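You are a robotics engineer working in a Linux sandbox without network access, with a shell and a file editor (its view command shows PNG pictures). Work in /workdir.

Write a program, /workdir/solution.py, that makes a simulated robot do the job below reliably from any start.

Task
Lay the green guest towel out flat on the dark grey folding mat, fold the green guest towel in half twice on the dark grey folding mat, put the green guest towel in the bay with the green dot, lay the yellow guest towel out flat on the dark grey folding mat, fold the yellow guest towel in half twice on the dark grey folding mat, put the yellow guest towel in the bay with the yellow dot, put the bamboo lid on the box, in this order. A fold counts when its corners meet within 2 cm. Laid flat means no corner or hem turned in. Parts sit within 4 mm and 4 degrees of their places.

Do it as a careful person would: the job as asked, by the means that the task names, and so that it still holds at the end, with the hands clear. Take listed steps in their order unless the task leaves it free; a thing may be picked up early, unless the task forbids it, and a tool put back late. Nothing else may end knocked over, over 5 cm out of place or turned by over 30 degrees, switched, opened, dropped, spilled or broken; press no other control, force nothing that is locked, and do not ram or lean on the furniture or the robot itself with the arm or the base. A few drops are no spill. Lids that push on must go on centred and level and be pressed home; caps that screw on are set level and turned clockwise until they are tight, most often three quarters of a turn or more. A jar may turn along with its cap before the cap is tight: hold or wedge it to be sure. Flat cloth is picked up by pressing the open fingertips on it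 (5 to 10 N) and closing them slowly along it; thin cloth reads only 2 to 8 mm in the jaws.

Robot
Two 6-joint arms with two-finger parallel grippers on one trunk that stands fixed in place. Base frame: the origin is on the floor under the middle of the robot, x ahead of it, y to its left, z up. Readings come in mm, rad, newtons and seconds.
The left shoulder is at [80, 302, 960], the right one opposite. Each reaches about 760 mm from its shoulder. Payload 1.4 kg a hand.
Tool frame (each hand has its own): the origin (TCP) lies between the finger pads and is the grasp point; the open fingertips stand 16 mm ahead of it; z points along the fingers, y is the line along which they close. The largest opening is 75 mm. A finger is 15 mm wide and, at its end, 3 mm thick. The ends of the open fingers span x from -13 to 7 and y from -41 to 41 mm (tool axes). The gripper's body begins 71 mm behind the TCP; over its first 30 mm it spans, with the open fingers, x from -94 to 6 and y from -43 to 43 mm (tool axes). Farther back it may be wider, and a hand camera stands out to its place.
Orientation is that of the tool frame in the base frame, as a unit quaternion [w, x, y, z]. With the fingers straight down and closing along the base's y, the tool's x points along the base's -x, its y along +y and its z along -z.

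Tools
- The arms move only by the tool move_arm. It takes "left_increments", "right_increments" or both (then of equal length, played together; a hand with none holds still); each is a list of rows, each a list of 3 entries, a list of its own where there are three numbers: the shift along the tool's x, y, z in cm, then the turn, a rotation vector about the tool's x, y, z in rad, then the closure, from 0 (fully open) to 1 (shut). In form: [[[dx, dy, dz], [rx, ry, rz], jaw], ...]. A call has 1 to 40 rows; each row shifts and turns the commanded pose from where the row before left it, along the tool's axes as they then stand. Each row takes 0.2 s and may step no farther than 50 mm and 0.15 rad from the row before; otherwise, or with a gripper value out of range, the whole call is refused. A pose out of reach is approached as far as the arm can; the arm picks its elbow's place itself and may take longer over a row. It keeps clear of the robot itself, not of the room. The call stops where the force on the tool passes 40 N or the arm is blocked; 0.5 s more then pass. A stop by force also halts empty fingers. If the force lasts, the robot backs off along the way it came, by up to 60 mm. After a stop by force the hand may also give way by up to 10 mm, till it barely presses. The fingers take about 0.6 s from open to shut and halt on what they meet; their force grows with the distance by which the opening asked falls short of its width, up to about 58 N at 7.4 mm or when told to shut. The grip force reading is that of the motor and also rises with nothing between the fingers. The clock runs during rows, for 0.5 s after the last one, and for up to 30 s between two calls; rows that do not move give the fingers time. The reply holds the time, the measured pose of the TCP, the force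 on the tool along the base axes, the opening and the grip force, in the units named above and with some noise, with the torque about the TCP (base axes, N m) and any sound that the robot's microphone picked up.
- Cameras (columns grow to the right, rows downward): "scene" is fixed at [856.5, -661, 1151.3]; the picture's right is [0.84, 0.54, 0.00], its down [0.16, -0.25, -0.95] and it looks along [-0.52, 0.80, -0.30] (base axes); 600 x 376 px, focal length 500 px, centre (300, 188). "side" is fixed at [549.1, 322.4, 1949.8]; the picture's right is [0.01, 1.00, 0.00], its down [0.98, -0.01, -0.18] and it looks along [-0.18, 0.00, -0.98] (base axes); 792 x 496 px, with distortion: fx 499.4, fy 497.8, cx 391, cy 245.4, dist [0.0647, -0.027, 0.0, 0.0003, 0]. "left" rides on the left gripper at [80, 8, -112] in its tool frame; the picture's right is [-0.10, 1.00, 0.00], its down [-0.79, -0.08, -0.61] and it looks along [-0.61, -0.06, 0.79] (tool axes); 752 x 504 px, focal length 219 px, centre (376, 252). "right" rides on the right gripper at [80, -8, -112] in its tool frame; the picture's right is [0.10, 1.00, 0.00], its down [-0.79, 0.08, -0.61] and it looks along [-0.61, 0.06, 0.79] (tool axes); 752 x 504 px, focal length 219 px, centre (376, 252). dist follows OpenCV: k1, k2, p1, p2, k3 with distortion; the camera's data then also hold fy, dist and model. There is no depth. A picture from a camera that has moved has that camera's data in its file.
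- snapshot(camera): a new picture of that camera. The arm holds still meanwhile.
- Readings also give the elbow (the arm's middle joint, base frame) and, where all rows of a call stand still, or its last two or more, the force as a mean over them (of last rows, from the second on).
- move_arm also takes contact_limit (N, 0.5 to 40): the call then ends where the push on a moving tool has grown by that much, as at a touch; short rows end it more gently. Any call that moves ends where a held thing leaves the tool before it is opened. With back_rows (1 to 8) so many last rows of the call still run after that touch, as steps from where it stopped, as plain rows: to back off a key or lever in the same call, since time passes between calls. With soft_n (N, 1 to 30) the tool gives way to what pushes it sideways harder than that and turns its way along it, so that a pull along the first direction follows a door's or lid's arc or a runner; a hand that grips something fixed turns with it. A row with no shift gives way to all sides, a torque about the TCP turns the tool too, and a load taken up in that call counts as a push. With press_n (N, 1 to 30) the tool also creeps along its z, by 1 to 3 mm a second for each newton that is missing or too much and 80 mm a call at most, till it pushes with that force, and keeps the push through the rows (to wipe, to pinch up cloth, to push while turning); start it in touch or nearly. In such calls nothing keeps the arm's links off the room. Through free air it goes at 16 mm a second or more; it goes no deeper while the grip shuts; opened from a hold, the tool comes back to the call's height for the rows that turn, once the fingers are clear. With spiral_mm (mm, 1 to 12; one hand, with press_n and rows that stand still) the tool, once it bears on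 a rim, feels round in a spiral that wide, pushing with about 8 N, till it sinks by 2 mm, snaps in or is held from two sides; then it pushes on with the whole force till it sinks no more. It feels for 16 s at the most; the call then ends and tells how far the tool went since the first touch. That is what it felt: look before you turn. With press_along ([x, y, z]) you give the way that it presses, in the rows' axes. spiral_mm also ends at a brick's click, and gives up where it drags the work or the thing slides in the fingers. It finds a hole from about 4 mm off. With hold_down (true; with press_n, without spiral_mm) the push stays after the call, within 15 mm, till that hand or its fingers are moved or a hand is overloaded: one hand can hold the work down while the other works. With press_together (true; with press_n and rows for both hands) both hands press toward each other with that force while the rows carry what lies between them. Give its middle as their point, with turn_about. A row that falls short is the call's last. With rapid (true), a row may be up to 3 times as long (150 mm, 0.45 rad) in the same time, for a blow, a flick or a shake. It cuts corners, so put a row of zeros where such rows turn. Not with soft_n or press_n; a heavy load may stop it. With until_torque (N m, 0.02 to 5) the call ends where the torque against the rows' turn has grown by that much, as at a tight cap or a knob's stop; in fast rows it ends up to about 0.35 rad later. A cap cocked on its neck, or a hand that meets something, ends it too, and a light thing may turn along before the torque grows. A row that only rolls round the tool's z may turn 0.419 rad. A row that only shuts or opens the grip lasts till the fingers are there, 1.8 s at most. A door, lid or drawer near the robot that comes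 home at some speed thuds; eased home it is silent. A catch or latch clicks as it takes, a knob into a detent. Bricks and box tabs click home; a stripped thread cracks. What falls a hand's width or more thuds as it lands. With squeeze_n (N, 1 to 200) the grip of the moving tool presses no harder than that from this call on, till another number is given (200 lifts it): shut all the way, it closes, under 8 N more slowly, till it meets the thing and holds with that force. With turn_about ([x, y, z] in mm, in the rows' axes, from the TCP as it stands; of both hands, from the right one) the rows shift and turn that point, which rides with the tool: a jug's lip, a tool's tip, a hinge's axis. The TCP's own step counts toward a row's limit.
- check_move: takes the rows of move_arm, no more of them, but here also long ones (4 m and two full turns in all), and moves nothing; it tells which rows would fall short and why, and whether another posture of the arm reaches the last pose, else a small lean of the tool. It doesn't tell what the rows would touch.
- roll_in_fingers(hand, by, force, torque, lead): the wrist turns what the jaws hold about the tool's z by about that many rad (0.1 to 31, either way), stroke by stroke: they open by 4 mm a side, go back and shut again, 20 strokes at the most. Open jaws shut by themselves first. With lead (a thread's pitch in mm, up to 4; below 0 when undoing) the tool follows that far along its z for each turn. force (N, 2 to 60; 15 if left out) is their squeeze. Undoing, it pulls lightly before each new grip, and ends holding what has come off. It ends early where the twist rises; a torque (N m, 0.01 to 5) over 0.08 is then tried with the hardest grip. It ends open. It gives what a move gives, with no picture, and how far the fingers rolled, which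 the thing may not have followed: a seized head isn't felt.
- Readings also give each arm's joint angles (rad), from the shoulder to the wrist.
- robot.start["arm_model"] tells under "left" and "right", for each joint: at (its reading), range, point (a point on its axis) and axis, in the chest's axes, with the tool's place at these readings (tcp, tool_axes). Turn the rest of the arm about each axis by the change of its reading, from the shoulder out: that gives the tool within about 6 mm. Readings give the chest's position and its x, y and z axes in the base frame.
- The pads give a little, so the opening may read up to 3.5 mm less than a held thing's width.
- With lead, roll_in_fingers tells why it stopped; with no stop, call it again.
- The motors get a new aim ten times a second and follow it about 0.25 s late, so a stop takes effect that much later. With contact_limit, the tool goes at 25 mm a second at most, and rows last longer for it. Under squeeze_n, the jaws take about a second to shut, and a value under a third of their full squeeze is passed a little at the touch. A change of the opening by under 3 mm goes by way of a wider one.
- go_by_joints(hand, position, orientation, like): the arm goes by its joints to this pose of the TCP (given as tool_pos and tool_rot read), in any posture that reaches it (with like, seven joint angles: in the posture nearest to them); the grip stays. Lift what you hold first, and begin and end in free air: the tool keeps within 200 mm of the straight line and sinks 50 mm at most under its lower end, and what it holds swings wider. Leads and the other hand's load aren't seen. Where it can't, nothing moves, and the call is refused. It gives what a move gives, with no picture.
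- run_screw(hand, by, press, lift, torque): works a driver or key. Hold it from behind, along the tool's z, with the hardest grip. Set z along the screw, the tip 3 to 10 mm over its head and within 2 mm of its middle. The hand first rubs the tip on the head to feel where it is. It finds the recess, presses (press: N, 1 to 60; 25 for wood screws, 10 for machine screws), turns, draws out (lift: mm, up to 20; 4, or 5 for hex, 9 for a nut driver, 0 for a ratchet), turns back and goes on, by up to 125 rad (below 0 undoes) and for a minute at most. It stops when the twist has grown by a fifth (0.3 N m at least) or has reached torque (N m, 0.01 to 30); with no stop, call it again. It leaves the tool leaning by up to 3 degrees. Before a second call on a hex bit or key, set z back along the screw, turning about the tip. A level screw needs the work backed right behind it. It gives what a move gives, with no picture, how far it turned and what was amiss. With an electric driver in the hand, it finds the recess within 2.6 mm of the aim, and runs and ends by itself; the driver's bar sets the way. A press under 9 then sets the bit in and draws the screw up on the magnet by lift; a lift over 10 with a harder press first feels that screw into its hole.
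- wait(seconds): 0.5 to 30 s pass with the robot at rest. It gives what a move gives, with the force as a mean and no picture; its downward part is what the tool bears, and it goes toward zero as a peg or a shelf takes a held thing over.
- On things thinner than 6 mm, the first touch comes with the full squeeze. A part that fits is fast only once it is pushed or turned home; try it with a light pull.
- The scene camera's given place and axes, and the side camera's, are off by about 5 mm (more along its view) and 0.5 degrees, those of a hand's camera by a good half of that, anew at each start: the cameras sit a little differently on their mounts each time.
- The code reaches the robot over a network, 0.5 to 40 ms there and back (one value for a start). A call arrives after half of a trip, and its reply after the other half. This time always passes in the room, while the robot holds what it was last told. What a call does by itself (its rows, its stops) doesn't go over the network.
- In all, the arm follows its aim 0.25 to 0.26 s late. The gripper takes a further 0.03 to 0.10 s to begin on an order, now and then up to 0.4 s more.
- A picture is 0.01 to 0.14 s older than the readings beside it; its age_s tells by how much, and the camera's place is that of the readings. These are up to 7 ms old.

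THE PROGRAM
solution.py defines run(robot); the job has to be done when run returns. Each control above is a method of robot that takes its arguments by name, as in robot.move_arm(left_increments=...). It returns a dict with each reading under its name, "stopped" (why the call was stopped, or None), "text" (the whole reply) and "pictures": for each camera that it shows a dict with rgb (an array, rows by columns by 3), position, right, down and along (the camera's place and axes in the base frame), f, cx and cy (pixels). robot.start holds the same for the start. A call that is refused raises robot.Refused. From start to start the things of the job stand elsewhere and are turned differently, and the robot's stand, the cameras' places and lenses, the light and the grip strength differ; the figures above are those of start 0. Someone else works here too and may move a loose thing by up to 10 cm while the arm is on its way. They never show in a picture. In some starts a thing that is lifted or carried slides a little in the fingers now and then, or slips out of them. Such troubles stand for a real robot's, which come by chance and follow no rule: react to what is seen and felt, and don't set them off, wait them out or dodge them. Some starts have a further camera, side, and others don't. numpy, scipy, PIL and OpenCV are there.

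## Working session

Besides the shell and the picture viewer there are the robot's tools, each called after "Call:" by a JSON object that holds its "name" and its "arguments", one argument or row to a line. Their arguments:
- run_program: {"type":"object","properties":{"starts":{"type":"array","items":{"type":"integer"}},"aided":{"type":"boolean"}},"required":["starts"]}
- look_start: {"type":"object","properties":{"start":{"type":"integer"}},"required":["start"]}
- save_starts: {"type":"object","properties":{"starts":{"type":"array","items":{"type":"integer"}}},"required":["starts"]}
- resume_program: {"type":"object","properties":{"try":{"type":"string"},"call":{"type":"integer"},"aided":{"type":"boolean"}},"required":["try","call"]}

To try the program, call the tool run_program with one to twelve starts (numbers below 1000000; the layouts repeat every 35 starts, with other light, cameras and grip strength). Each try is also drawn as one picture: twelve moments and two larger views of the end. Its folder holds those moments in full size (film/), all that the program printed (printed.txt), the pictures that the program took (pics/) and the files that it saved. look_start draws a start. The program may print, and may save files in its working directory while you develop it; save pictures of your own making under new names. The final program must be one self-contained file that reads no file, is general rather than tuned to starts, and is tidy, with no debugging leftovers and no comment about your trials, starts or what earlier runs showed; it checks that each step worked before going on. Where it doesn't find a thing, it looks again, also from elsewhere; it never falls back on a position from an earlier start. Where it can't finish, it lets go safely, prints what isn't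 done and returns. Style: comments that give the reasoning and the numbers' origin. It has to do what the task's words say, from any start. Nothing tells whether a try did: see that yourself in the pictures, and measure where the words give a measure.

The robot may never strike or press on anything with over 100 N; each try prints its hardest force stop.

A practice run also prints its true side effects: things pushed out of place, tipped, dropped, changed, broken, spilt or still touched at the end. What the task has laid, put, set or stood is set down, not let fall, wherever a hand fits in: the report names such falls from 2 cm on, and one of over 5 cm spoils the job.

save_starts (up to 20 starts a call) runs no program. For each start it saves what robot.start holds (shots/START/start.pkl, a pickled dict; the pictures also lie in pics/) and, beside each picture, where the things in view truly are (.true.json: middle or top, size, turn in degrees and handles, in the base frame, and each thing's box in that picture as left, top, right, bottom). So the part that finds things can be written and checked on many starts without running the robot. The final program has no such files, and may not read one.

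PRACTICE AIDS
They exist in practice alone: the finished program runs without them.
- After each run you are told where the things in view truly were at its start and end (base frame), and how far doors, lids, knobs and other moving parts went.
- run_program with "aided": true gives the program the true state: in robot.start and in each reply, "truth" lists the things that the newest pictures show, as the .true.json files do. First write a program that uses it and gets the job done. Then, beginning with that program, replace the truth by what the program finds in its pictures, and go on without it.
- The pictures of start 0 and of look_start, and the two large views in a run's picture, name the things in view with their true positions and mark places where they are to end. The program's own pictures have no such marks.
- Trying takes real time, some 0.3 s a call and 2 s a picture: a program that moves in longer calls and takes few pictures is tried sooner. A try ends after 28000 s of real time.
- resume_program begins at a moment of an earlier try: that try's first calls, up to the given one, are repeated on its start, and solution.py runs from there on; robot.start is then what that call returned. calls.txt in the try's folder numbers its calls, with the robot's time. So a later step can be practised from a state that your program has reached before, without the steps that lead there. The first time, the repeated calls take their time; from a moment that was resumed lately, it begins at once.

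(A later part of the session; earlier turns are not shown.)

Call:
{"name": "run_program", "arguments": {
  "starts": [71,72,79,80,81,85,86,75,3,25,20,14],
  "aided": true
}}

```text
start 71: the program ran to its end; ended at 409 s after 290 calls; force stops 0; side effects: towel green is still touched; picture: runs/064_start71/film.png
truly, at the start (base frame, mm): green guest towel middle [550.0, 56.0, 757.0], its own corners [[548.0, 107.0, 743.0], [473.0, 65.0, 743.0], [545.0, -64.0, 747.0], [672.0, 128.0, 773.0]], 43% lying open; dark grey folding mat top [465.0, -95.0, 740.0], turned -90.0 degrees; bay with the green dot top [385.0, 265.0, 746.0], turned -90.0 degrees; yellow guest towel middle [478.0, -231.0, 755.0], its own corners [[526.0, -221.0, 743.0], [435.0, -289.0, 743.0], [467.0, -175.0, 748.0], [574.0, -119.0, 743.0]], 43% lying open; bay with the yellow dot top [555.0, 265.0, 746.0], turned -90.0 degrees; bamboo lid middle [443.0, -422.0, 758.0], turned -89.0 degrees; bamboo towel box middle [470.0, 265.0, 767.0], turned -90.0 degrees
truly, at the end (base frame, mm): green guest towel middle [366.0, 53.0, 755.0], its own corners [[461.0, 3.0, 752.0], [361.0, 112.0, 762.0], [273.0, 71.0, 743.0], [486.0, -25.0, 743.0]], 37% lying open; dark grey folding mat top [465.0, -95.0, 740.0], turned -90.0 degrees; bay with the green dot top [385.0, 265.0, 746.0], turned -90.0 degrees; yellow guest towel middle [328.0, -279.0, 755.0], its own corners [[399.0, -310.0, 761.0], [448.0, -274.0, 747.0], [406.0, -280.0, 749.0], [349.0, -288.0, 761.0]], 36% lying open; bay with the yellow dot top [555.0, 265.0, 746.0], turned -90.0 degrees; bamboo lid middle [443.0, -422.0, 758.0], turned -89.0 degrees; bamboo towel box middle [470.0, 265.0, 767.0], turned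 -90.0 degrees; red t-shirt middle [480.0, 528.0, 770.0], its own corners (two of the hem, then the upper outer ends) [[432.0, 693.0, 750.0], [497.0, 608.0, 810.0], [608.0, 571.0, 751.0], [381.0, 621.0, 782.0]], the middle of its top edge [543.0, 378.0, 752.0], 19% lying open

start 72: the program ran to its end; ended at 447 s after 341 calls; force stops 0; side effects: towel green is still touched; picture: runs/064_start72/film.png
truly, at the start (base frame, mm): green guest towel middle [463.0, 152.0, 756.0], its own corners [[463.0, 207.0, 743.0], [392.0, 158.0, 743.0], [470.0, 22.0, 747.0], [580.0, 229.0, 777.0]], 44% lying open; dark grey folding mat top [415.0, 5.0, 740.0], turned -90.0 degrees; bay with the green dot top [335.0, 365.0, 746.0], turned -90.0 degrees; yellow guest towel middle [385.0, -138.0, 754.0], its own corners [[426.0, -129.0, 743.0], [338.0, -201.0, 743.0], [366.0, -108.0, 772.0], [508.0, -44.0, 743.0]], 49% lying open; bay with the yellow dot top [505.0, 365.0, 746.0], turned -90.0 degrees; bamboo lid middle [404.0, -323.0, 758.0], turned -85.0 degrees; bamboo towel box middle [420.0, 365.0, 767.0], turned -90.0 degrees
truly, at the end (base frame, mm): green guest towel middle [471.0, 52.0, 747.0], its own corners [[544.0, 167.0, 749.0], [509.0, -85.0, 745.0], [515.0, -81.0, 749.0], [539.0, 171.0, 754.0]], 49% lying open; dark grey folding mat top [415.0, 5.0, 740.0], turned -90.0 degrees; bay with the green dot top [335.0, 365.0, 746.0], turned -90.0 degrees; yellow guest towel middle [371.0, -209.0, 755.0], its own corners [[460.0, -191.0, 753.0], [515.0, -177.0, 747.0], [428.0, -152.0, 749.0], [249.0, -149.0, 758.0]], 48% lying open; bay with the yellow dot top [505.0, 365.0, 746.0], turned -90.0 degrees; bamboo lid middle [404.0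, -323.0, 758.0], turned -85.0 degrees; bamboo towel box middle [420.0, 365.0, 767.0], turned -90.0 degrees; blue t-shirt middle [727.0, -228.0, 780.0], its own corners (two of the hem, then the upper outer ends) [[738.0, -225.0, 789.0], [694.0, -366.0, 781.0], [739.0, -257.0, 840.0], [586.0, -131.0, 743.0]], the middle of its top edge [633.0, -215.0, 766.0], 15% lying open

start 79: the program ran to its end; ended at 404 s after 304 calls; force stops 0; side effects: none; picture: runs/064_start79/film.png
truly, at the start (base frame, mm): green guest towel middle [454.0, 20.0, 757.0], its own corners [[458.0, 72.0, 743.0], [380.0, 33.0, 743.0], [445.0, -99.0, 748.0], [581.0, 86.0, 773.0]], 43% lying open; dark grey folding mat top [415.0, -145.0, 740.0], turned -90.0 degrees; bay with the green dot top [335.0, 215.0, 746.0], turned -90.0 degrees; yellow guest towel middle [390.0, -273.0, 754.0], its own corners [[437.0, -267.0, 743.0], [345.0, -332.0, 743.0], [371.0, -238.0, 766.0], [513.0, -179.0, 743.0]], 49% lying open; bay with the yellow dot top [505.0, 215.0, 746.0], turned -90.0 degrees; bamboo lid middle [412.0, -467.0, 758.0], turned -92.0 degrees; bamboo towel box middle [420.0, 215.0, 767.0], turned -90.0 degrees
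truly, at the end (base frame, mm): green guest towel middle [400.0, -92.0, 756.0], its own corners [[464.0, -167.0, 746.0], [453.0, -50.0, 744.0], [436.0, -138.0, 743.0], [472.0, -154.0, 743.0]], 30% lying open; dark grey folding mat top [415.0, -145.0, 740.0], turned -90.0 degrees; bay with the green dot top [335.0, 215.0, 746.0], turned -90.0 degrees; yellow guest towel middle [366.0, -328.0, 754.0], its own corners [[437.0, -366.0, 760.0], [512.0, -339.0, 749.0], [436.0, -360.0, 763.0], [309.0, -358.0, 773.0]], 42% lying open; bay with the yellow dot top [505.0, 215.0, 746.0], turned -90.0 degrees; bamboo lid middle [412.0, -467.0, 758.0], turned -92.0 degrees; bamboo towel box middle [420.0, 215.0, 767.0], turned -90.0 degrees

start 80: the program ran to its end; ended at 361 s after 250 calls; force stops 0; side effects: towel green is still touched; picture: runs/064_start80/film.png
truly, at the start (base frame, mm): green guest towel middle [397.0, 45.0, 761.0], its own corners [[403.0, 90.0, 743.0], [323.0, 56.0, 743.0], [367.0, -20.0, 744.0], [523.0, 99.0, 771.0]], 35% lying open; dark grey folding mat top [365.0, -95.0, 740.0], turned -90.0 degrees; bay with the green dot top [285.0, 265.0, 746.0], turned -90.0 degrees; yellow guest towel middle [362.0, -239.0, 755.0], its own corners [[408.0, -231.0, 743.0], [314.0, -288.0, 744.0], [353.0, -200.0, 776.0], [484.0, -152.0, 743.0]], 47% lying open; bay with the yellow dot top [455.0, 265.0, 746.0], turned -90.0 degrees; bamboo lid middle [351.0, -421.0, 758.0], turned -81.0 degrees; bamboo towel box middle [370.0, 265.0, 767.0], turned -90.0 degrees
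truly, at the end (base frame, mm): green guest towel middle [433.0, -15.0, 747.0], its own corners [[493.0, 113.0, 744.0], [488.0, -142.0, 743.0], [493.0, -142.0, 749.0], [493.0, 109.0, 750.0]], 48% lying open; dark grey folding mat top [365.0, -95.0, 740.0], turned -90.0 degrees; bay with the green dot top [285.0, 265.0, 746.0], turned -90.0 degrees; yellow guest towel middle [389.0, -305.0, 756.0], its own corners [[477.0, -258.0, 754.0], [513.0, -259.0, 745.0], [425.0, -208.0, 743.0], [261.0, -257.0, 748.0]], 47% lying open; bay with the yellow dot top [455.0, 265.0, 746.0], turned -90.0 degrees; bamboo lid middle [351.0, -421.0, 758.0], turned -81.0 degrees; bamboo towel box middle [370.0, 265.0, 767.0], turned -90.0 degrees; blue t-shirt middle [676.0, -328.0, 780.0], its own corners (two of the hem, then the upper outer ends) [[687.0, -325.0, 789.0], [645.0, -471.0, 777.0], [684.0, -359.0, 837.0], [535.0, -231.0, 743.0]], the middle of its top edge [583.0, -315.0, 759.0], 15% lying open; pen box middle [410.0, -340.0, 428.0], turned -90.0 degrees; tea packet middle [510.0, -340.0, 428.0], turned -90.0 degrees; memory stick case middle [610.0, -340.0, 428.0], turned -90.0 degrees; red t-shirt middle [380.0, 528.0, 770.0], its own corners (two of the hem, then the upper outer ends) [[332.0, 693.0, 750.0], [397.0, 608.0, 810.0], [508.0, 571.0, 751.0], [281.0, 621.0, 782.0]], the middle of its top edge [443.0, 378.0, 752.0], 19% lying open

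start 81: the program ran to its end; ended at 401 s after 307 calls; force stops 1, the hardest at 40 N; side effects: towel green is still touched; picture: runs/064_start81/film.png
truly, at the start (base frame, mm): green guest towel middle [378.0, 5.0, 757.0], its own corners [[380.0, 58.0, 743.0], [303.0, 19.0, 743.0], [376.0, -122.0, 747.0], [505.0, 75.0, 771.0]], 44% lying open; dark grey folding mat top [365.0, -145.0, 740.0], turned -90.0 degrees; bay with the green dot top [285.0, 215.0, 746.0], turned -90.0 degrees; yellow guest towel middle [383.0, -280.0, 755.0], its own corners [[421.0, -269.0, 743.0], [344.0, -345.0, 743.0], [360.0, -255.0, 774.0], [494.0, -174.0, 743.0]], 47% lying open; bay with the yellow dot top [455.0, 215.0, 746.0], turned -90.0 degrees; bamboo lid middle [365.0, -499.0, 758.0], turned -94.0 degrees; bamboo towel box middle [370.0, 215.0, 767.0], turned -90.0 degrees
truly, at the end (base frame, mm): green guest towel middle [435.0, -33.0, 747.0], its own corners [[489.0, -164.0, 747.0], [495.0, -156.0, 752.0], [494.0, 98.0, 749.0], [494.0, 91.0, 742.0]], 51% lying open; dark grey folding mat top [365.0, -145.0, 740.0], turned -90.0 degrees; bay with the green dot top [285.0, 216.0, 746.0], turned -90.0 degrees; yellow guest towel middle [360.0, -345.0, 753.0], its own corners [[434.0, -325.0, 749.0], [480.0, -321.0, 751.0], [440.0, -319.0, 766.0], [235.0, -304.0, 761.0]], 39% lying open; bay with the yellow dot top [455.0, 216.0, 746.0], turned -90.0 degrees; bamboo lid middle [365.0, -499.0, 758.0], turned -94.0 degrees; bamboo towel box middle [370.0, 216.0, 767.0], turned -90.0 degrees; blue t-shirt middle [676.0, -378.0, 780.0], its own corners (two of the hem, then the upper outer ends) [[687.0, -375.0, 789.0], [644.0, -517.0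, 781.0], [686.0, -408.0, 839.0], [535.0, -281.0, 742.0]], the middle of its top edge [579.0, -366.0, 761.0], 15% lying open; red t-shirt middle [380.0, 478.0, 770.0], its own corners (two of the hem, then the upper outer ends) [[332.0, 643.0, 750.0], [397.0, 558.0, 810.0], [508.0, 521.0, 751.0], [281.0, 571.0, 782.0]], the middle of its top edge [443.0, 328.0, 752.0], 19% lying open

start 85: the program ran to its end; ended at 397 s after 290 calls; force stops 0; side effects: towel green is still touched; picture: runs/064_start85/film.png
truly, at the start (base frame, mm): green guest towel middle [417.0, 90.0, 757.0], its own corners [[418.0, 142.0, 743.0], [342.0, 99.0, 743.0], [415.0, -33.0, 748.0], [541.0, 163.0, 771.0]], 44% lying open; dark grey folding mat top [365.0, -45.0, 740.0], turned -90.0 degrees; bay with the green dot top [285.0, 315.0, 746.0], turned -90.0 degrees; yellow guest towel middle [327.0, -171.0, 755.0], its own corners [[372.0, -160.0, 743.0], [284.0, -226.0, 743.0], [316.0, -111.0, 749.0], [436.0, -76.0, 743.0]], 44% lying open; bay with the yellow dot top [455.0, 315.0, 746.0], turned -90.0 degrees; bamboo lid middle [379.0, -382.0, 758.0], turned -89.0 degrees; bamboo towel box middle [370.0, 315.0, 767.0], turned -90.0 degrees; blue t-shirt middle [677.0, -278.0, 780.0], its own corners (two of the hem, then the upper outer ends) [[688.0, -275.0, 789.0], [644.0, -416.0, 781.0], [689.0, -306.0, 840.0], [536.0, -181.0, 743.0]], the middle of its top edge [581.0, -266.0, 768.0], 15% lying open
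truly, at the end (base frame, mm): green guest towel middle [474.0, 47.0, 756.0], its own corners [[509.0, -38.0, 748.0], [532.0, 50.0, 743.0], [494.0, 101.0, 743.0], [499.0, 90.0, 747.0]], 28% lying open; dark grey folding mat top [365.0, -45.0, 740.0], turned -90.0 degrees; bay with the green dot top [285.0, 315.0, 746.0], turned -90.0 degrees; yellow guest towel middle [355.0, -250.0, 760.0], its own corners [[370.0, -209.0, 745.0], [475.0, -257.0, 748.0], [402.0, -192.0, 746.0], [342.0, -227.0, 787.0]], 30% lying open; bay with the yellow dot top [455.0, 315.0, 746.0], turned -90.0 degrees; bamboo lid middle [379.0, -382.0, 758.0], turned -89.0 degrees; bamboo towel box middle [370.0, 315.0, 767.0], turned -90.0 degrees; blue t-shirt middle [676.0, -278.0, 780.0], its own corners (two of the hem, then the upper outer ends) [[688.0, -275.0, 789.0], [644.0, -416.0, 781.0], [688.0, -307.0, 840.0], [535.0, -181.0, 743.0]], the middle of its top edge [581.0, -266.0, 762.0], 15% lying open

start 86: the program ran to its end; ended at 404 s after 317 calls; force stops 0; side effects: towel green is still touched; picture: runs/064_start86/film.png
truly, at the start (base frame, mm): green guest towel middle [482.0, -7.0, 758.0], its own corners [[488.0, 44.0, 743.0], [410.0, 9.0, 743.0], [466.0, -117.0, 743.0], [609.0, 56.0, 769.0]], 41% lying open; dark grey folding mat top [465.0, -145.0, 740.0], turned -90.0 degrees; bay with the green dot top [385.0, 215.0, 746.0], turned -90.0 degrees; yellow guest towel middle [455.0, -296.0, 755.0], its own corners [[509.0, -290.0, 743.0], [410.0, -348.0, 743.0], [443.0, -226.0, 749.0], [566.0, -202.0, 743.0]], 43% lying open; bay with the yellow dot top [555.0, 215.0, 746.0], turned -90.0 degrees; bamboo lid middle [454.0, -482.0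, 758.0], turned -93.0 degrees; bamboo towel box middle [470.0, 215.0, 767.0], turned -90.0 degrees
truly, at the end (base frame, mm): green guest towel middle [363.0, -70.0, 752.0], its own corners [[366.0, 89.0, 750.0], [426.0, -153.0, 745.0], [396.0, -228.0, 743.0], [459.0, 7.0, 745.0]], 50% lying open; dark grey folding mat top [465.0, -145.0, 740.0], turned -90.0 degrees; bay with the green dot top [385.0, 218.0, 746.0], turned -91.0 degrees; yellow guest towel middle [345.0, -331.0, 754.0], its own corners [[410.0, -343.0, 750.0], [484.0, -349.0, 748.0], [421.0, -332.0, 749.0], [341.0, -356.0, 761.0]], 40% lying open; bay with the yellow dot top [555.0, 216.0, 746.0], turned -91.0 degrees; bamboo lid middle [454.0, -482.0, 758.0], turned -93.0 degrees; bamboo towel box middle [470.0, 217.0, 767.0], turned -91.0 degrees; red t-shirt middle [480.0, 478.0, 770.0], its own corners (two of the hem, then the upper outer ends) [[432.0, 643.0, 750.0], [497.0, 558.0, 810.0], [608.0, 521.0, 751.0], [381.0, 571.0, 782.0]], the middle of its top edge [543.0, 328.0, 752.0], 19% lying open

start 75: the program ran to its end; ended at 439 s after 338 calls; force stops 1, the hardest at 40 N; side effects: none; picture: runs/064_start75/film.png
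truly, at the start (base frame, mm): green guest towel middle [414.0, 118.0, 758.0], its own corners [[424.0, 165.0, 743.0], [341.0, 141.0, 743.0], [383.0, 7.0, 743.0], [542.0, 162.0, 776.0]], 41% lying open; dark grey folding mat top [415.0, -45.0, 740.0], turned -90.0 degrees; bay with the green dot top [335.0, 315.0, 746.0], turned -90.0 degrees; yellow guest towel middle [397.0, -193.0, 754.0], its own corners [[445.0, -187.0, 743.0], [353.0, -251.0, 744.0], [390.0, -141.0, 748.0], [508.0, -83.0, 743.0]], 47% lying open; bay with the yellow dot top [505.0, 315.0, 746.0], turned -90.0 degrees; bamboo lid middle [421.0, -426.0, 758.0], turned -91.0 degrees; bamboo towel box middle [420.0, 315.0, 767.0], turned -90.0 degrees
truly, at the end (base frame, mm): green guest towel middle [326.0, 126.0, 757.0], its own corners [[350.0, 113.0, 763.0], [387.0, 119.0, 747.0], [388.0, 66.0, 746.0], [368.0, 61.0, 743.0]], 25% lying open; dark grey folding mat top [415.0, -45.0, 740.0], turned -90.0 degrees; bay with the green dot top [335.0, 315.0, 746.0], turned -90.0 degrees; yellow guest towel middle [356.0, -234.0, 751.0], its own corners [[425.0, -245.0, 752.0], [507.0, -243.0, 747.0], [425.0, -206.0, 754.0], [336.0, -210.0, 781.0]], 47% lying open; bay with the yellow dot top [505.0, 315.0, 746.0], turned -90.0 degrees; bamboo lid middle [421.0, -426.0, 758.0], turned -91.0 degrees; bamboo towel box middle [420.0, 315.0, 767.0], turned -90.0 degrees

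start 3: the program ran to its end; ended at 413 s after 330 calls; force stops 0; side effects: none; picture: runs/064_start3/film.png
truly, at the start (base frame, mm): green guest towel middle [510.0, 51.0, 758.0], its own corners [[507.0, 103.0, 743.0], [435.0, 56.0, 743.0], [516.0, -71.0, 748.0], [623.0, 131.0, 774.0]], 42% lying open; dark grey folding mat top [465.0, -95.0, 740.0], turned -90.0 degrees; bay with the green dot top [385.0, 265.0, 746.0], turned -90.0 degrees; yellow guest towel middle [393.0, -231.0, 753.0], its own corners [[449.0, -231.0, 743.0], [353.0, -294.0, 743.0], [272.0, -146.0, 743.0], [517.0, -138.0, 743.0]], 56% lying open; bay with the yellow dot top [555.0, 265.0, 746.0], turned -90.0 degrees; bamboo lid middle [474.0, -419.0, 758.0], turned -95.0 degrees; bamboo towel box middle [470.0, 265.0, 767.0], turned -90.0 degrees
truly, at the end (base frame, mm): green guest towel middle [358.0, 70.0, 751.0], its own corners [[297.0, 158.0, 744.0], [475.0, -3.0, 743.0], [473.0, -1.0, 749.0], [362.0, 168.0, 745.0]], 42% lying open; dark grey folding mat top [465.0, -95.0, 740.0], turned -90.0 degrees; bay with the green dot top [384.0, 269.0, 746.0], turned -91.0 degrees; yellow guest towel middle [456.0, -272.0, 752.0], its own corners [[632.0, -298.0, 750.0], [462.0, -257.0, 748.0], [283.0, -286.0, 755.0], [442.0, -270.0, 745.0]], 58% lying open; bay with the yellow dot top [554.0, 266.0, 746.0], turned -91.0 degrees; bamboo lid middle [474.0, -419.0, 758.0], turned -95.0 degrees; bamboo towel box middle [469.0, 268.0, 767.0], turned -91.0 degrees

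start 25: the program ran to its end; ended at 459 s after 315 calls; force stops 2, the hardest at 40 N; side effects: towel green is still touched; picture: runs/064_start25/film.png
truly, at the start (base frame, mm): green guest towel middle [486.0, 154.0, 757.0], its own corners [[485.0, 206.0, 743.0], [412.0, 163.0, 743.0], [482.0, 32.0, 748.0], [606.0, 230.0, 777.0]], 43% lying open; dark grey folding mat top [465.0, 5.0, 740.0], turned -90.0 degrees; bay with the green dot top [385.0, 365.0, 746.0], turned -90.0 degrees; yellow guest towel middle [423.0, -137.0, 755.0], its own corners [[471.0, -122.0, 743.0], [380.0, -189.0, 742.0], [397.0, -70.0, 748.0], [509.0, -10.0, 743.0]], 46% lying open; bay with the yellow dot top [555.0, 365.0, 746.0], turned -90.0 degrees; bamboo lid middle [471.0, -343.0, 758.0], turned -85.0 degrees; bamboo towel box middle [470.0, 365.0, 767.0], turned -90.0 degrees
truly, at the end (base frame, mm): green guest towel middle [446.0, 101.0, 744.0], its own corners [[565.0, -33.0, 750.0], [314.0, -18.0, 743.0], [335.0, 240.0, 743.0], [562.0, 215.0, 743.0]], 94% lying open; dark grey folding mat top [465.0, 5.0, 740.0], turned -90.0 degrees; bay with the green dot top [385.0, 365.0, 746.0], turned -90.0 degrees; yellow guest towel middle [357.0, -199.0, 755.0], its own corners [[424.0, -188.0, 749.0], [491.0, -181.0, 743.0], [433.0, -178.0, 751.0], [350.0, -152.0, 762.0]], 39% lying open; bay with the yellow dot top [555.0, 365.0, 746.0], turned -90.0 degrees; bamboo lid middle [471.0, -343.0, 758.0], turned -85.0 degrees; bamboo towel box middle [470.0, 365.0, 767.0], turned -90.0 degrees; blue t-shirt middle [777.0, -228.0, 780.0], its own corners (two of the hem, then the upper outer ends) [[788.0, -225.0, 789.0], [744.0, -366.0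, 781.0], [789.0, -257.0, 840.0], [636.0, -131.0, 743.0]], the middle of its top edge [681.0, -216.0, 768.0], 15% lying open; red t-shirt middle [480.0, 628.0, 770.0], its own corners (two of the hem, then the upper outer ends) [[433.0, 793.0, 750.0], [497.0, 708.0, 810.0], [608.0, 671.0, 751.0], [381.0, 721.0, 782.0]], the middle of its top edge [543.0, 478.0, 752.0], 19% lying open

start 20: the program ran to its end; ended at 425 s after 325 calls; force stops 0; side effects: none; picture: runs/064_start20/film.png
truly, at the start (base frame, mm): green guest towel middle [592.0, 63.0, 757.0], its own corners [[600.0, 114.0, 743.0], [522.0, 81.0, 743.0], [576.0, -58.0, 747.0], [717.0, 123.0, 774.0]], 42% lying open; dark grey folding mat top [515.0, -95.0, 740.0], turned -90.0 degrees; bay with the green dot top [435.0, 265.0, 746.0], turned -90.0 degrees; yellow guest towel middle [465.0, -205.0, 754.0], its own corners [[512.0, -196.0, 743.0], [419.0, -261.0, 743.0], [453.0, -145.0, 748.0], [572.0, -91.0, 743.0]], 48% lying open; bay with the yellow dot top [605.0, 265.0, 746.0], turned -90.0 degrees; bamboo lid middle [506.0, -472.0, 758.0], turned -93.0 degrees; bamboo towel box middle [520.0, 265.0, 767.0], turned -90.0 degrees
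truly, at the end (base frame, mm): green guest towel middle [426.0, 249.0, 766.0], its own corners [[514.0, 204.0, 774.0], [490.0, 288.0, 759.0], [480.0, 304.0, 752.0], [441.0, 324.0, 753.0]], 28% lying open; dark grey folding mat top [515.0, -95.0, 740.0], turned -90.0 degrees; bay with the green dot top [435.0, 265.0, 746.0], turned -90.0 degrees; yellow guest towel middle [405.0, -264.0, 752.0], its own corners [[475.0, -297.0, 748.0], [539.0, -293.0, 747.0], [486.0, -292.0, 750.0], [338.0, -324.0, 757.0]], 41% lying open; bay with the yellow dot top [605.0, 265.0, 746.0], turned -90.0 degrees; bamboo lid middle [506.0, -472.0, 758.0], turned -93.0 degrees; bamboo towel box middle [520.0, 265.0, 767.0], turned -90.0 degrees

start 14: the program ran to its end; ended at 401 s after 280 calls; force stops 0; side effects: none; picture: runs/064_start14/film.png
truly, at the start (base frame, mm): green guest towel middle [398.0, 163.0, 765.0], its own corners [[408.0, 197.0, 743.0], [329.0, 164.0, 743.0], [354.0, 193.0, 812.0], [530.0, 219.0, 755.0]], 26% lying open; dark grey folding mat top [365.0, 5.0, 740.0], turned -90.0 degrees; bay with the green dot top [285.0, 365.0, 746.0], turned -90.0 degrees; yellow guest towel middle [389.0, -128.0, 754.0], its own corners [[432.0, -122.0, 743.0], [346.0, -195.0, 743.0], [370.0, -96.0, 770.0], [506.0, -25.0, 743.0]], 49% lying open; bay with the yellow dot top [455.0, 365.0, 746.0], turned -90.0 degrees; bamboo lid middle [370.0, -383.0, 758.0], turned -91.0 degrees; bamboo towel box middle [370.0, 365.0, 767.0], turned -90.0 degrees
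truly, at the end (base frame, mm): green guest towel middle [465.0, 61.0, 747.0], its own corners [[521.0, -71.0, 746.0], [527.0, -61.0, 750.0], [526.0, 190.0, 752.0], [528.0, 179.0, 743.0]], 51% lying open; dark grey folding mat top [365.0, 5.0, 740.0], turned -90.0 degrees; bay with the green dot top [285.0, 365.0, 746.0], turned -90.0 degrees; yellow guest towel middle [366.0, -186.0, 751.0], its own corners [[448.0, -161.0, 764.0], [487.0, -176.0, 743.0], [447.0, -110.0, 743.0], [333.0, -169.0, 771.0]], 44% lying open; bamboo lid middle [370.0, -383.0, 758.0], turned -91.0 degrees; blue t-shirt middle [676.0, -228.0, 780.0], its own corners (two of the hem, then the upper outer ends) [[687.0, -225.0, 789.0], [645.0, -370.0, 779.0], [683.0, -257.0, 837.0], [535.0, -131.0, 743.0]], the middle of its top edge [582.0, -215.0, 761.0], 16% lying open; bamboo towel box middle [370.0, 365.0, 767.0], turned -90.0 degrees
```

```bash
cd /workdir && for d in runs/064_start{71,72,79,80}; do echo == $d; grep -v "choice\|SHAPE\|pinch \|BOX\|ROOM" $d/log.txt | cut -c1-210; done
```

```text
== runs/064_start71
[83/21.2] LID #19 score 0.86 doubt 0.51
[83/21.2]    est-true [0.5, 2.3] -0.27 lid-box [-27.0, -687.0] 1.0 z [740.0, 775.0] tilt 0 box [5.0, 360.0]
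[84/21.2] mat [3.0, 1.0] -1.5 work [-40.0, 105.0] 0 towel box [-0.1, 1.4] 0.02 lid [0.5, 2.3] -0.27 fits [228, 217, 93, 170, 204, 169, 95, 87, 196, 226]
[276/81.6]    taut 208.67 234.0 -1.0
[381/124.1]    pinched: corners along closing line [-115, -100, 102, 102] miss [-2, 0] [1, 0]
[425/136.9] FOLD1 #103 green size [129.1, 255.4] filled 1.01 area 0.534 yaw -2
[433/142.3] CHECK strip #106 seen 2 only 2 true 6 tol 0 out 12
[441/147.7] CHECK strip #109 seen 2 only 2 true 12 tol 0 out 12
[441/147.7]    PAIRS L [-1, 6, 6] R [-1, 12, 4] low [128, 47] [-128, 46]
[442/147.7]    strip [-0.0, 2.3] [-0.0, 1.5] 17.05
[442/147.7] TRUEUP 40.0 [4.0, -6.0]
[469/159.9] #121 L 7 [450, 100, 766] F [-0.0, -0.1, 7.5] w 16.4 0.5 R 7 [440, -121, 767] F [-0.2, -0.1, 7.8] w 16.4 0.3 stopped in row 4 (right hand): the held thing left the tool; the commanded pose is now the
[495/165.7]    closing a move ended early: stopped in row 4 (right hand): the held thing left the tool; the commanded pose is now the measured one
[512/168.6]    trouble both halves are in the fingers
[530/175.5] FOLD1 #131 green size [128.0, 254.5] filled 1.01 area 0.524 yaw -2
[536/181.0] CHECK strip #134 seen 2 only 2 true 7 tol 0 out 12
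[544/186.3] CHECK strip #137 seen 2 only 2 true 8 tol 0 out 12
[544/186.3]    PAIRS L [-3, 6, 6] R [-2, 8, 6] low [128, 52] [-128, 48]
[545/186.3]    strip [0.4, -0.3] [0.4, 2.4] 16.76
[545/186.3] TRUEUP 36.0 [8.0, -2.0]
[599/204.2]    trouble both halves are in the fingers
[621/211.5] FOLD1 #156 green size [127.0, 254.2] filled 0.99 area 0.509 yaw -1
[630/216.8] CHECK strip #159 seen 3 only 3 true 10 tol 0 out 12
[637/221.9] CHECK strip #162 seen 24 only 24 true 5 tol 0 out 12
[637/221.9]    PAIRS L [0, 10, 5] R [-1, 5, 8] low [124, 47] [-129, 51]
[638/221.9]    strip [-0.0, -1.5] [-0.0, -23.9] 25.58
[638/221.9] TRUEUP 36.0 [8.0, -2.0]
[680/236.0]    trouble both halves are in the fingers
[710/247.3] FOLD1 #183 green size [126.9, 254.0] filled 0.97 area 0.500 yaw 1
[717/252.6] CHECK strip #186 seen 45 only 45 true 15 tol 0 out 12
[725/257.9] CHECK strip #189 seen 2 only 2 true 7 tol 0 out 12
[725/257.9]    PAIRS L [0, -15, 0] R [0, 7, 6] low [121, 60] [-128, 45]
[726/257.9]    strip [0.0, -44.8] [0.0, 1.7] 44.79
[726/257.9] TRUEUP 32.0 [4.0, -6.0]
[797/281.8]    trouble both halves are in the fingers
[814/288.7] FOLD1 #210 green size [128.5, 256.0] filled 1.02 area 0.535 yaw -4
[820/294.1] CHECK strip #213 seen 0 only 1 true 14 tol 0 out 12
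[829/299.3] CHECK strip #216 seen 1 only 1 true 11 tol 0 out 12
[829/299.3]    PAIRS L [-2, 14, 7] R [0, 11, 6] low [129, 43] [-128, 49]
[830/299.3]    strip [-0.5, 0.1] [-0.5, 1.5] 17.41
[830/299.3] TRUEUP 40.0 [8.0, -6.0]
[900/323.1]    trouble both halves are in the fingers
[955/346.6]    top      tip [27, -32, 79] lean 0.43 e [81, 78, 10, -19] n [34, 49, 47, 11] z [6, 12, 95, 103] seen-true [-2.0, 1.0] seen-end [-2.0, 0.0]
[968/349.3]    end left way 1 flap 40.66 moved 184.59 z 30.36
[982/355.9] FOLD2 #253 green size [137.1, 124.6] filled 1.01 area 0.277 yaw -2
[982/355.9]    strip: L2-L1 [-2, 14] L3-L4 [1, 11]
[982/355.9]    F2       e [2, -2, 7, -8] n [-8, 8, 3, -4] z [5, 13, 20, 23] XY 17 top 43
[989/361.5] CHECK stack #256 seen 19 only 19 true 17 tol 99 out 12
[989/361.5] UNFOLD mat
[1082/384.9] FOLD1 #272 green size [137.3, 112.7] filled 1.04 area 0.258 yaw 10
[1082/384.9]    trouble the first fold is not even
[1158/408.8] time up
== runs/064_start72
[84/21.8] LID #19 score 0.92 doubt 0.41
[84/21.8]    est-true [-0.4, 2.2] 0.48 lid-box [-16.0, -688.0] 5.0 z [740.0, 775.0] tilt 0 box [5.0, 360.0]
[85/21.8] mat [1.0, -7.0] 0.0 work [0.0, 5.0] 0 towel box [-1.7, 2.1] 0.24 lid [-0.4, 2.2] 0.48 fits [194, 201, 138, 105, 142, 193, 98, 86, 187, 174]
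[261/73.2] #55 L 7 [571, 205, 765] F [0.9, 0.0, 6.1] w 9.6 0.1 R 7 [474, 50, 763] F [-2.4, -1.9, 8.9] w 9.9 2.0 stopped in row 5 (left hand): the held thing left the tool; the commanded pose is now the measured
[266/74.3]    closing a move ended early: stopped in row 5 (left hand): the held thing left the tool; the commanded pose is now the measured one
[278/77.4]    trouble the fingers have not caught the towel
[358/104.9]    taut 153.79 183.02 -1.0
[427/130.7] #96 L 7 [353, 45, 768] F [0.1, 0.7, 10.0] w 12.9 1.7 R 7 [499, 22, 764] F [-1.1, -0.6, 8.6] w 9.3 0.9 stopped in row 5 (left hand): the held thing left the tool; the commanded pose is now the measur
[434/132.4]    closing a move ended early: stopped in row 5 (left hand): the held thing left the tool; the commanded pose is now the measured one
[476/141.5]    taut 147.12 183.76 1.0
[566/172.8]    taut 205.0 233.38 -1.0
[750/259.7]    pinched: corners along closing line [-99, -108, 97, 102] miss [0, 0] [-1, -1]
[790/272.8] FOLD1 #215 green size [127.3, 258.6] filled 1.0 area 0.529 yaw 0
[796/278.0] CHECK strip #218 seen 3 only 3 true 3 tol 0 out 12
[802/283.3] CHECK strip #221 seen 13 only 13 true 10 tol 0 out 12
[802/283.3]    PAIRS L [3, 0, 6] R [4, 9, 2] low [125, 54] [-132, 46]
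[803/283.3]    strip [5.5, 0.8] [5.5, 12.3] 15.98
[803/283.3] TRUEUP 40.0 [12.0, -2.0]
[854/300.8]    trouble both halves are in the fingers
[866/307.7] FOLD1 #240 green size [124.3, 256.5] filled 1.0 area 0.510 yaw -1
[873/313.2] CHECK strip #243 seen 9 only 9 true 6 tol 0 out 12
[880/318.6] CHECK strip #246 seen 6 only 9 true 6 tol 0 out 12
[880/318.6]    PAIRS L [4, -4, 6] R [3, 5, 4] low [120, 62] [-130, 52]
[881/318.6]    strip [2.7, -6.5] [2.7, 5.6] 15.47
[881/318.6] TRUEUP 32.0 [8.0, -6.0]
[934/337.3]    trouble both halves are in the fingers
[947/344.2] FOLD1 #267 green size [124.4, 256.5] filled 1.0 area 0.510 yaw -1
[954/349.5] CHECK strip #270 seen 50 only 50 true 7 tol 0 out 12
[961/354.8] CHECK strip #273 seen 6 only 10 true 7 tol 0 out 12
[961/354.8]    PAIRS L [2, -7, 4] R [4, 6, 4] low [122, 63] [-130, 52]
[962/354.8]    strip [2.3, -49.7] [2.3, 5.6] 49.73
[962/354.8] TRUEUP 32.0 [4.0, -6.0]
[989/367.2]    trouble both halves are in the fingers
[1016/378.5] FOLD1 #292 green size [127.4, 256.4] filled 1.0 area 0.525 yaw -1
[1022/384.0] CHECK strip #295 seen 5 only 5 true 4 tol 0 out 12
[1030/389.3] CHECK strip #298 seen 1 only 1 true 9 tol 0 out 12
[1030/389.3]    PAIRS L [2, -3, 6] R [3, 8, 4] low [121, 61] [-132, 48]
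[1031/389.3]    strip [0.0, -4.9] [0.0, 1.1] 16.99
[1031/389.3] TRUEUP 40.0 [8.0, -6.0]
[1093/408.3]    trouble both halves are in the fingers
[1107/415.0] FOLD1 #319 green size [124.7, 258.1] filled 1.01 area 0.518 yaw -4
[1115/420.4] CHECK strip #322 seen 51 only 51 true 7 tol 0 out 12
[1123/425.7] CHECK strip #325 seen 9 only 10 true 7 tol 0 out 12
[1123/425.7]    PAIRS L [4, -6, 5] R [4, 6, 5] low [121, 63] [-133, 49]
[1123/425.7]    strip [5.6, -50.7] [5.6, 7.2] 51.01
[1123/425.7] TRUEUP 36.0 [8.0, -2.0]
[1183/445.1]    trouble both halves are in the fingers
[1190/447.2] time up
== runs/064_start79
[83/21.6] LID #19 score 1.01 doubt 0.51
[83/21.6]    est-true [0.6, 1.9] 0.56 lid-box [-8.0, -682.0] -2.0 z [740.0, 775.0] tilt 0 box [5.0, 360.0]
[84/21.6] mat [1.0, -37.0] 0.0 work [0.0, 105.0] 0 towel box [-0.6, 1.0] 0.01 lid [0.6, 1.9] 0.56 fits [210, 197, 124, 159, 177, 163, 72, 90, 180, 199]
[328/103.0]    taut 179.41 210.14 -1.0
[393/126.8]    pinched: corners along closing line [-100, -106, 97, 89] miss [0, 2] [0, 1]
[441/139.4] FOLD1 #117 green size [126.7, 257.2] filled 1.02 area 0.530 yaw -2
[448/144.7] CHECK strip #120 seen 17 only 18 true 16 tol 0 out 12
[455/150.2] CHECK strip #123 seen 11 only 12 true 11 tol 0 out 12
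[455/150.2]    PAIRS L [6, -14, 3] R [6, 9, 6] low [124, 60] [-132, 49]
[456/150.2]    strip [-6.7, 9.2] [-6.7, -15.7] 25.61
[456/150.2] TRUEUP 32.0 [-12.0, -2.0]
[483/162.8] #136 L 7 [447, 64, 766] F [-0.3, 0.6, 7.3] w 13.3 2.7 R 7 [449, -165, 764] F [-1.1, -0.4, 6.4] w 10.5 0.6 stopped in row 4 (left hand): the held thing left the tool; the commanded pose is now the me
[502/168.5]    closing a move ended early: stopped in row 4 (left hand): the held thing left the tool; the commanded pose is now the measured one
[522/173.4]    lower seen-true [1.4, 3.8] near-true [12.5, 1.6] z 10.0
[524/173.4]    lower seen-true [-0.6, -0.5] near-true [7.0, 0.2] z 3.0
[524/173.4]    held L [-3, -73, 44] R [6, -49, 65] low [122, 59] [-132, 51]
[524/173.4]    shifts [-20.8, 11.3] [-19.1, -8.1]
[539/177.5]    laid L [26, 39, 3] R [-16, -37, 6] low [96, 20] [-130, 59]
[539/177.5]    miss [-2.9, 1.7, 3.1] [-0.4, 0.5, 3.3]
[553/183.1] FOLD1 #152 green size [128.4, 265.0] filled 1.0 area 0.542 yaw -3
[561/188.6] CHECK strip #155 seen 50 only 50 true 44 tol 0 out 12
[570/194.0] CHECK strip #158 seen 43 only 43 true 43 tol 0 out 12
[570/194.0]    PAIRS L [25, 37, 2] R [-14, -40, 7] low [105, 22] [-123, 63]
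[571/194.0]    strip [16.4, -40.1] [16.4, -47.5] 43.29
[571/194.0] TRUEUP 32.0 [-12.0, -2.0]
[651/212.7]    trouble both halves are in the fingers
[684/224.0] FOLD1 #178 green size [126.9, 263.4] filled 0.99 area 0.529 yaw -2
[692/229.1] CHECK strip #181 seen 45 only 45 true 35 tol 0 out 12
[700/234.5] CHECK strip #184 seen 49 only 49 true 48 tol 0 out 12
[700/234.5]    PAIRS L [20, 28, 2] R [-15, -45, 5] low [110, 31] [-123, 59]
[701/234.5]    strip [12.8, -46.3] [12.8, -43.1] 48.04
[701/234.5] TRUEUP 32.0 [-4.0, -2.0]
[775/252.3]    trouble both halves are in the fingers
[797/263.5] FOLD1 #203 green size [129.4, 262.5] filled 0.99 area 0.537 yaw 0
[802/268.4] CHECK strip #206 seen 40 only 40 true 31 tol 0 out 12
[810/273.8] CHECK strip #209 seen 56 only 56 true 45 tol 0 out 12
[810/273.8]    PAIRS L [18, 25, 2] R [-18, -41, 1] low [110, 37] [-120, 63]
[811/273.8]    strip [13.9, -51.6] [13.9, -37.8] 53.49
[811/273.8] TRUEUP 32.0 [-12.0, -6.0]
[879/296.9]    trouble both halves are in the fingers
[896/303.8] FOLD1 #230 green size [129.5, 267.9] filled 0.99 area 0.547 yaw 0
[902/309.1] CHECK strip #233 seen 39 only 39 true 28 tol 0 out 12
[909/314.5] CHECK strip #236 seen 41 only 41 true 41 tol 0 out 12
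[909/314.5]    PAIRS L [-22, -18, 1] R [-22, -35, 5] low [133, 58] [-120, 63]
[910/314.5]    strip [16.8, -33.7] [16.8, -34.8] 37.63
[910/314.5] TRUEUP 32.0 [-8.0, -2.0]
[968/333.8]    trouble both halves are in the fingers
[1026/358.0]    top      tip [34, -24, 75] lean 0.29 e [60, 84, 22, -14] n [50, 13, 50, 41] z [3, 7, 57, 91] seen-true [3.0, -3.0] seen-end [-6.0, 17.0]
[1036/360.7]    end right way -1 flap 30.3 moved 211.1 z 30.28
[1050/367.7] FOLD2 #275 green size [149.9, 127.1] filled 0.99 area 0.301 yaw -1
[1050/367.7]    strip: L2-L1 [23, -34] L3-L4 [-23, -17]
[1050/367.7]    F2       e [-13, 13, -11, 2] n [18, -18, 26, 15] z [3, 8, 5, 13] XY 50 top 33
[1058/373.0] CHECK stack #278 seen 49 only 18 true 50 tol 99 out 12
[1058/373.0] UNFOLD mat
[1082/382.2] #286 R 7 [432, -138, 773] F [-1.1, -0.3, 9.9] w 32.0 0.3 stopped in row 2 (right hand): the held thing left the tool; the commanded pose is now the measured one
[1089/383.7]    closing a move ended early: stopped in row 2 (right hand): the held thing left the tool; the commanded pose is now the measured one
[1143/398.5] FOLD1 #296 green size [124.4, 170.5] filled 0.95 area 0.322 yaw 7
[1143/398.5]    trouble the first fold is not even
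[1151/402.9] time up
== runs/064_start80
[85/20.8] LID #19 score 0.83 doubt 0.52
[85/20.8]    est-true [0.1, 2.6] -0.26 lid-box [-19.0, -686.0] 9.0 z [740.0, 775.0] tilt 0 box [5.0, 360.0]
[87/20.8] mat [-9.0, -3.0] -1.5 work [40.0, 105.0] 0 towel box [-1.3, 1.6] 0.12 lid [0.1, 2.6] -0.26 fits [183, 180, 125, 148, 156, 144, 63, 84, 165, 194]
[385/103.7]    taut 149.86 177.97 -1.0
[498/134.6]    taut 149.7 185.37 -1.0
[628/166.9]    taut 139.13 169.88 -1.0
[748/203.1]    taut 139.76 172.11 -1.0
[848/242.7]    refused 8.86
[921/268.5]    taut 193.59 221.73 -1.0
[1031/317.3]    pinched: corners along closing line [-93, -108, 98, 101] miss [1, 3] [-2, -2]
[1069/330.2] FOLD1 #228 green size [132.0, 257.7] filled 1.0 area 0.545 yaw 0
[1077/335.5] CHECK strip #231 seen 4 only 4 true 2 tol 0 out 12
[1084/340.9] CHECK strip #234 seen 2 only 2 true 8 tol 0 out 12
[1084/340.9]    PAIRS L [-1, 2, 7] R [0, 8, 7] low [128, 52] [-130, 49]
[1085/340.9]    strip [-1.9, 2.9] [-1.9, 2.2] 18.63
[1085/340.9] TRUEUP 40.0 [12.0, -6.0]
[1144/358.9]    trouble both halves are in the fingers
[1151/361.2] time up
```

```bash
cd /workdir && for d in runs/064_start*; do echo == $d; grep -A4 "TRUEUP" $d/log.txt | grep "TRUEUP\|pinch \|trouble\|held \[" | cut -c1-150 | sed 's/^\[[^]]*\]//' | tr '\n' ' ' | sed 's/TRUEUP/\nTRUEUP/g'; echo; done | cut -c1-220
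```

```text
== runs/064_start14
 
TRUEUP 32.0 [12.0, -2.0]     pinch 32.0 [('l', 5.0), ('r', 7.2)]     trouble both halves are in the fingers  
TRUEUP 36.0 [4.0, -2.0]     pinch 36.0 [('l', 4.0), ('r', 7.9)]     trouble both halves are in the fingers  
TRUEUP 36.0 [12.0, -6.0]     pinch 36.0 [('l', 5.8), ('r', 8.5)]     trouble both halves are in the fingers  
TRUEUP 36.0 [4.0, -2.0]     pinch 36.0 [('l', 3.6), ('r', 8.6)]     trouble both halves are in the fingers  
TRUEUP 32.0 [12.0, -6.0]     pinch 32.0 [('l', 7.6), ('r', 5.0)]     trouble both halves are in the fingers 
== runs/064_start20
 
TRUEUP 40.0 [4.0, -6.0]     pinch 40.0 [('l', 6.2), ('r', 7.3)]     trouble both halves are in the fingers  
TRUEUP 36.0 [12.0, -6.0]     pinch 36.0 [('l', 7.6), ('r', 7.3)]     trouble both halves are in the fingers  
TRUEUP 32.0 [8.0, -6.0]     pinch 32.0 [('l', 3.6), ('r', 3.9)]  
TRUEUP 36.0 [8.0, -6.0]     pinch 36.0 [('l', 3.4), ('r', 7.6)]     trouble both halves are in the fingers  
TRUEUP 32.0 [4.0, -2.0]     pinch 32.0 [('l', 4.2), ('r', 4.2)] 
== runs/064_start25
 
TRUEUP 36.0 [4.0, -2.0]     pinch 36.0 [('l', 7.6), ('r', 6.2)]     trouble both halves are in the fingers  
TRUEUP 32.0 [4.0, -6.0]     pinch 32.0 [('l', 3.6), ('r', 6.2)]     trouble both halves are in the fingers  
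TRUEUP 36.0 [8.0, -6.0]     pinch 36.0 [('l', 4.6), ('r', 6.6)]     trouble both halves are in the fingers  
TRUEUP 32.0 [8.0, -6.0]     pinch 32.0 [('l', 6.9), ('r', 3.6)]     trouble both halves are in the fingers  
TRUEUP 32.0 [12.0, -2.0]     pinch 32.0 [('l', 6.4), ('r', 3.8)]     trouble both halves are in the fingers     pinch 56.0 [('l', 5.5)] 
== runs/064_start3
 
TRUEUP 40.0 [4.0, -6.0]     pinch 40.0 [('l', 7.9), ('r', 7.9)]     trouble both halves are in the fingers  
TRUEUP 32.0 [4.0, -2.0]     pinch 32.0 [('l', 3.6), ('r', 7.6)]     trouble both halves are in the fingers  
TRUEUP 40.0 [8.0, -6.0]     pinch 40.0 [('l', 7.9), ('r', 7.9)]     trouble both halves are in the fingers  
TRUEUP 32.0 [4.0, -6.0]     pinch 32.0 [('l', 8.3), ('r', 3.2)]     trouble both halves are in the fingers  
TRUEUP 36.0 [8.0, -6.0]     pinch 36.0 [('l', 4.3), ('r', 4.3)] 
== runs/064_start71
 
TRUEUP 40.0 [4.0, -6.0]     pinch 40.0 [('l', 7.6), ('r', 8.4)]     trouble both halves are in the fingers  
TRUEUP 36.0 [8.0, -2.0]     pinch 36.0 [('l', 7.2), ('r', 3.6)]     trouble both halves are in the fingers  
TRUEUP 36.0 [8.0, -2.0]     pinch 36.0 [('l', 7.2), ('r', 7.2)]     trouble both halves are in the fingers  
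TRUEUP 32.0 [4.0, -6.0]     pinch 32.0 [('l', 7.6), ('r', 4.8)]     trouble both halves are in the fingers  
TRUEUP 40.0 [8.0, -6.0]     pinch 40.0 [('l', 8.0), ('r', 6.8)]     trouble both halves are in the fingers     pinch 56.0 [('l', 7.2)] 
== runs/064_start72
 
TRUEUP 40.0 [12.0, -2.0]     pinch 40.0 [('l', 7.8), ('r', 8.4)]     trouble both halves are in the fingers  
TRUEUP 32.0 [8.0, -6.0]     pinch 32.0 [('l', 7.2), ('r', 7.2)]     trouble both halves are in the fingers  
TRUEUP 32.0 [4.0, -6.0]     pinch 32.0 [('l', 3.6), ('r', 7.5)]     trouble both halves are in the fingers  
TRUEUP 40.0 [8.0, -6.0]     pinch 40.0 [('l', 7.5), ('r', 8.4)]     trouble both halves are in the fingers  
TRUEUP 36.0 [8.0, -2.0]     pinch 36.0 [('l', 5.4), ('r', 8.4)]     trouble both halves are in the fingers 
== runs/064_start75
 
TRUEUP 36.0 [4.0, -6.0]     pinch 36.0 [('l', 7.3), ('r', 7.3)]     trouble both halves are in the fingers  
TRUEUP 32.0 [12.0, -2.0]     pinch 32.0 [('l', 5.2), ('r', 7.0)]     trouble both halves are in the fingers  
TRUEUP 36.0 [12.0, -2.0]     pinch 36.0 [('l', 7.9), ('r', 8.2)]     trouble both halves are in the fingers  
TRUEUP 40.0 [8.0, -2.0]     pinch 40.0 [('l', 8.5), ('r', 7.9)]     trouble both halves are in the fingers  
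TRUEUP 40.0 [12.0, -2.0]     pinch 40.0 [('l', 7.6), ('r', 8.5)]     trouble both halves are in the fingers     pinch 56.0 [('l', 6.8)] 
== runs/064_start79
 
TRUEUP 32.0 [-12.0, -2.0]     pinch 32.0 [('l', 4.7), ('r', 4.3)]  
TRUEUP 32.0 [-12.0, -2.0]     pinch 32.0 [('l', 6.2), ('r', 6.6)]     trouble both halves are in the fingers  
TRUEUP 32.0 [-4.0, -2.0]     pinch 32.0 [('l', 6.2), ('r', 7.4)]     trouble both halves are in the fingers  
TRUEUP 32.0 [-12.0, -6.0]     pinch 32.0 [('l', 6.6), ('r', 3.5)]     trouble both halves are in the fingers  
TRUEUP 32.0 [-8.0, -2.0]     pinch 32.0 [('l', 7.4), ('r', 3.5)]     trouble both halves are in the fingers     pinch 56.0 [('r', 6.2)] 
== runs/064_start80
 
TRUEUP 40.0 [12.0, -6.0]     pinch 40.0 [('l', 8.1), ('r', 6.8)]     trouble both halves are in the fingers 
== runs/064_start81
 
TRUEUP 32.0 [8.0, -6.0]     pinch 32.0 [('l', 5.0), ('r', 4.8)]  
TRUEUP 32.0 [8.0, -2.0]     pinch 32.0 [('l', 3.6), ('r', 7.2)]     trouble both halves are in the fingers 
== runs/064_start85
 
TRUEUP 40.0 [4.0, -2.0]     pinch 40.0 [('l', 8.0), ('r', 9.0)]     trouble both halves are in the fingers  
TRUEUP 36.0 [8.0, -6.0]     pinch 36.0 [('l', 6.0), ('r', 3.5)]     trouble both halves are in the fingers  
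TRUEUP 36.0 [8.0, -6.0]     pinch 36.0 [('l', 4.5), ('r', 8.0)]     trouble both halves are in the fingers  
TRUEUP 40.0 [8.0, -2.0]     pinch 40.0 [('l', 7.5), ('r', 6.5)]     trouble both halves are in the fingers  
TRUEUP 32.0 [4.0, -6.0]     pinch 32.0 [('l', 7.5), ('r', 4.5)]     trouble both halves are in the fingers     pinch 56.0 [('l', 6.8)] 
== runs/064_start86
 
TRUEUP 40.0 [-8.0, -6.0]     pinch 40.0 [('l', 8.3), ('r', 8.1)]     trouble both halves are in the fingers  
TRUEUP 32.0 [-4.0, -2.0]     pinch 32.0 [('l', 6.9), ('r', 6.9)]     trouble both halves are in the fingers  
TRUEUP 32.0 [-8.0, -6.0]     pinch 32.0 [('l', 4.6), ('r', 3.7)]  
TRUEUP 36.0 [-8.0, -2.0]     pinch 36.0 [('l', 6.2), ('r', 6.4)]     trouble both halves are in the fingers  
TRUEUP 32.0 [12.0, -6.0]     pinch 32.0 [('l', 4.1), ('r', 4.6)] 
```

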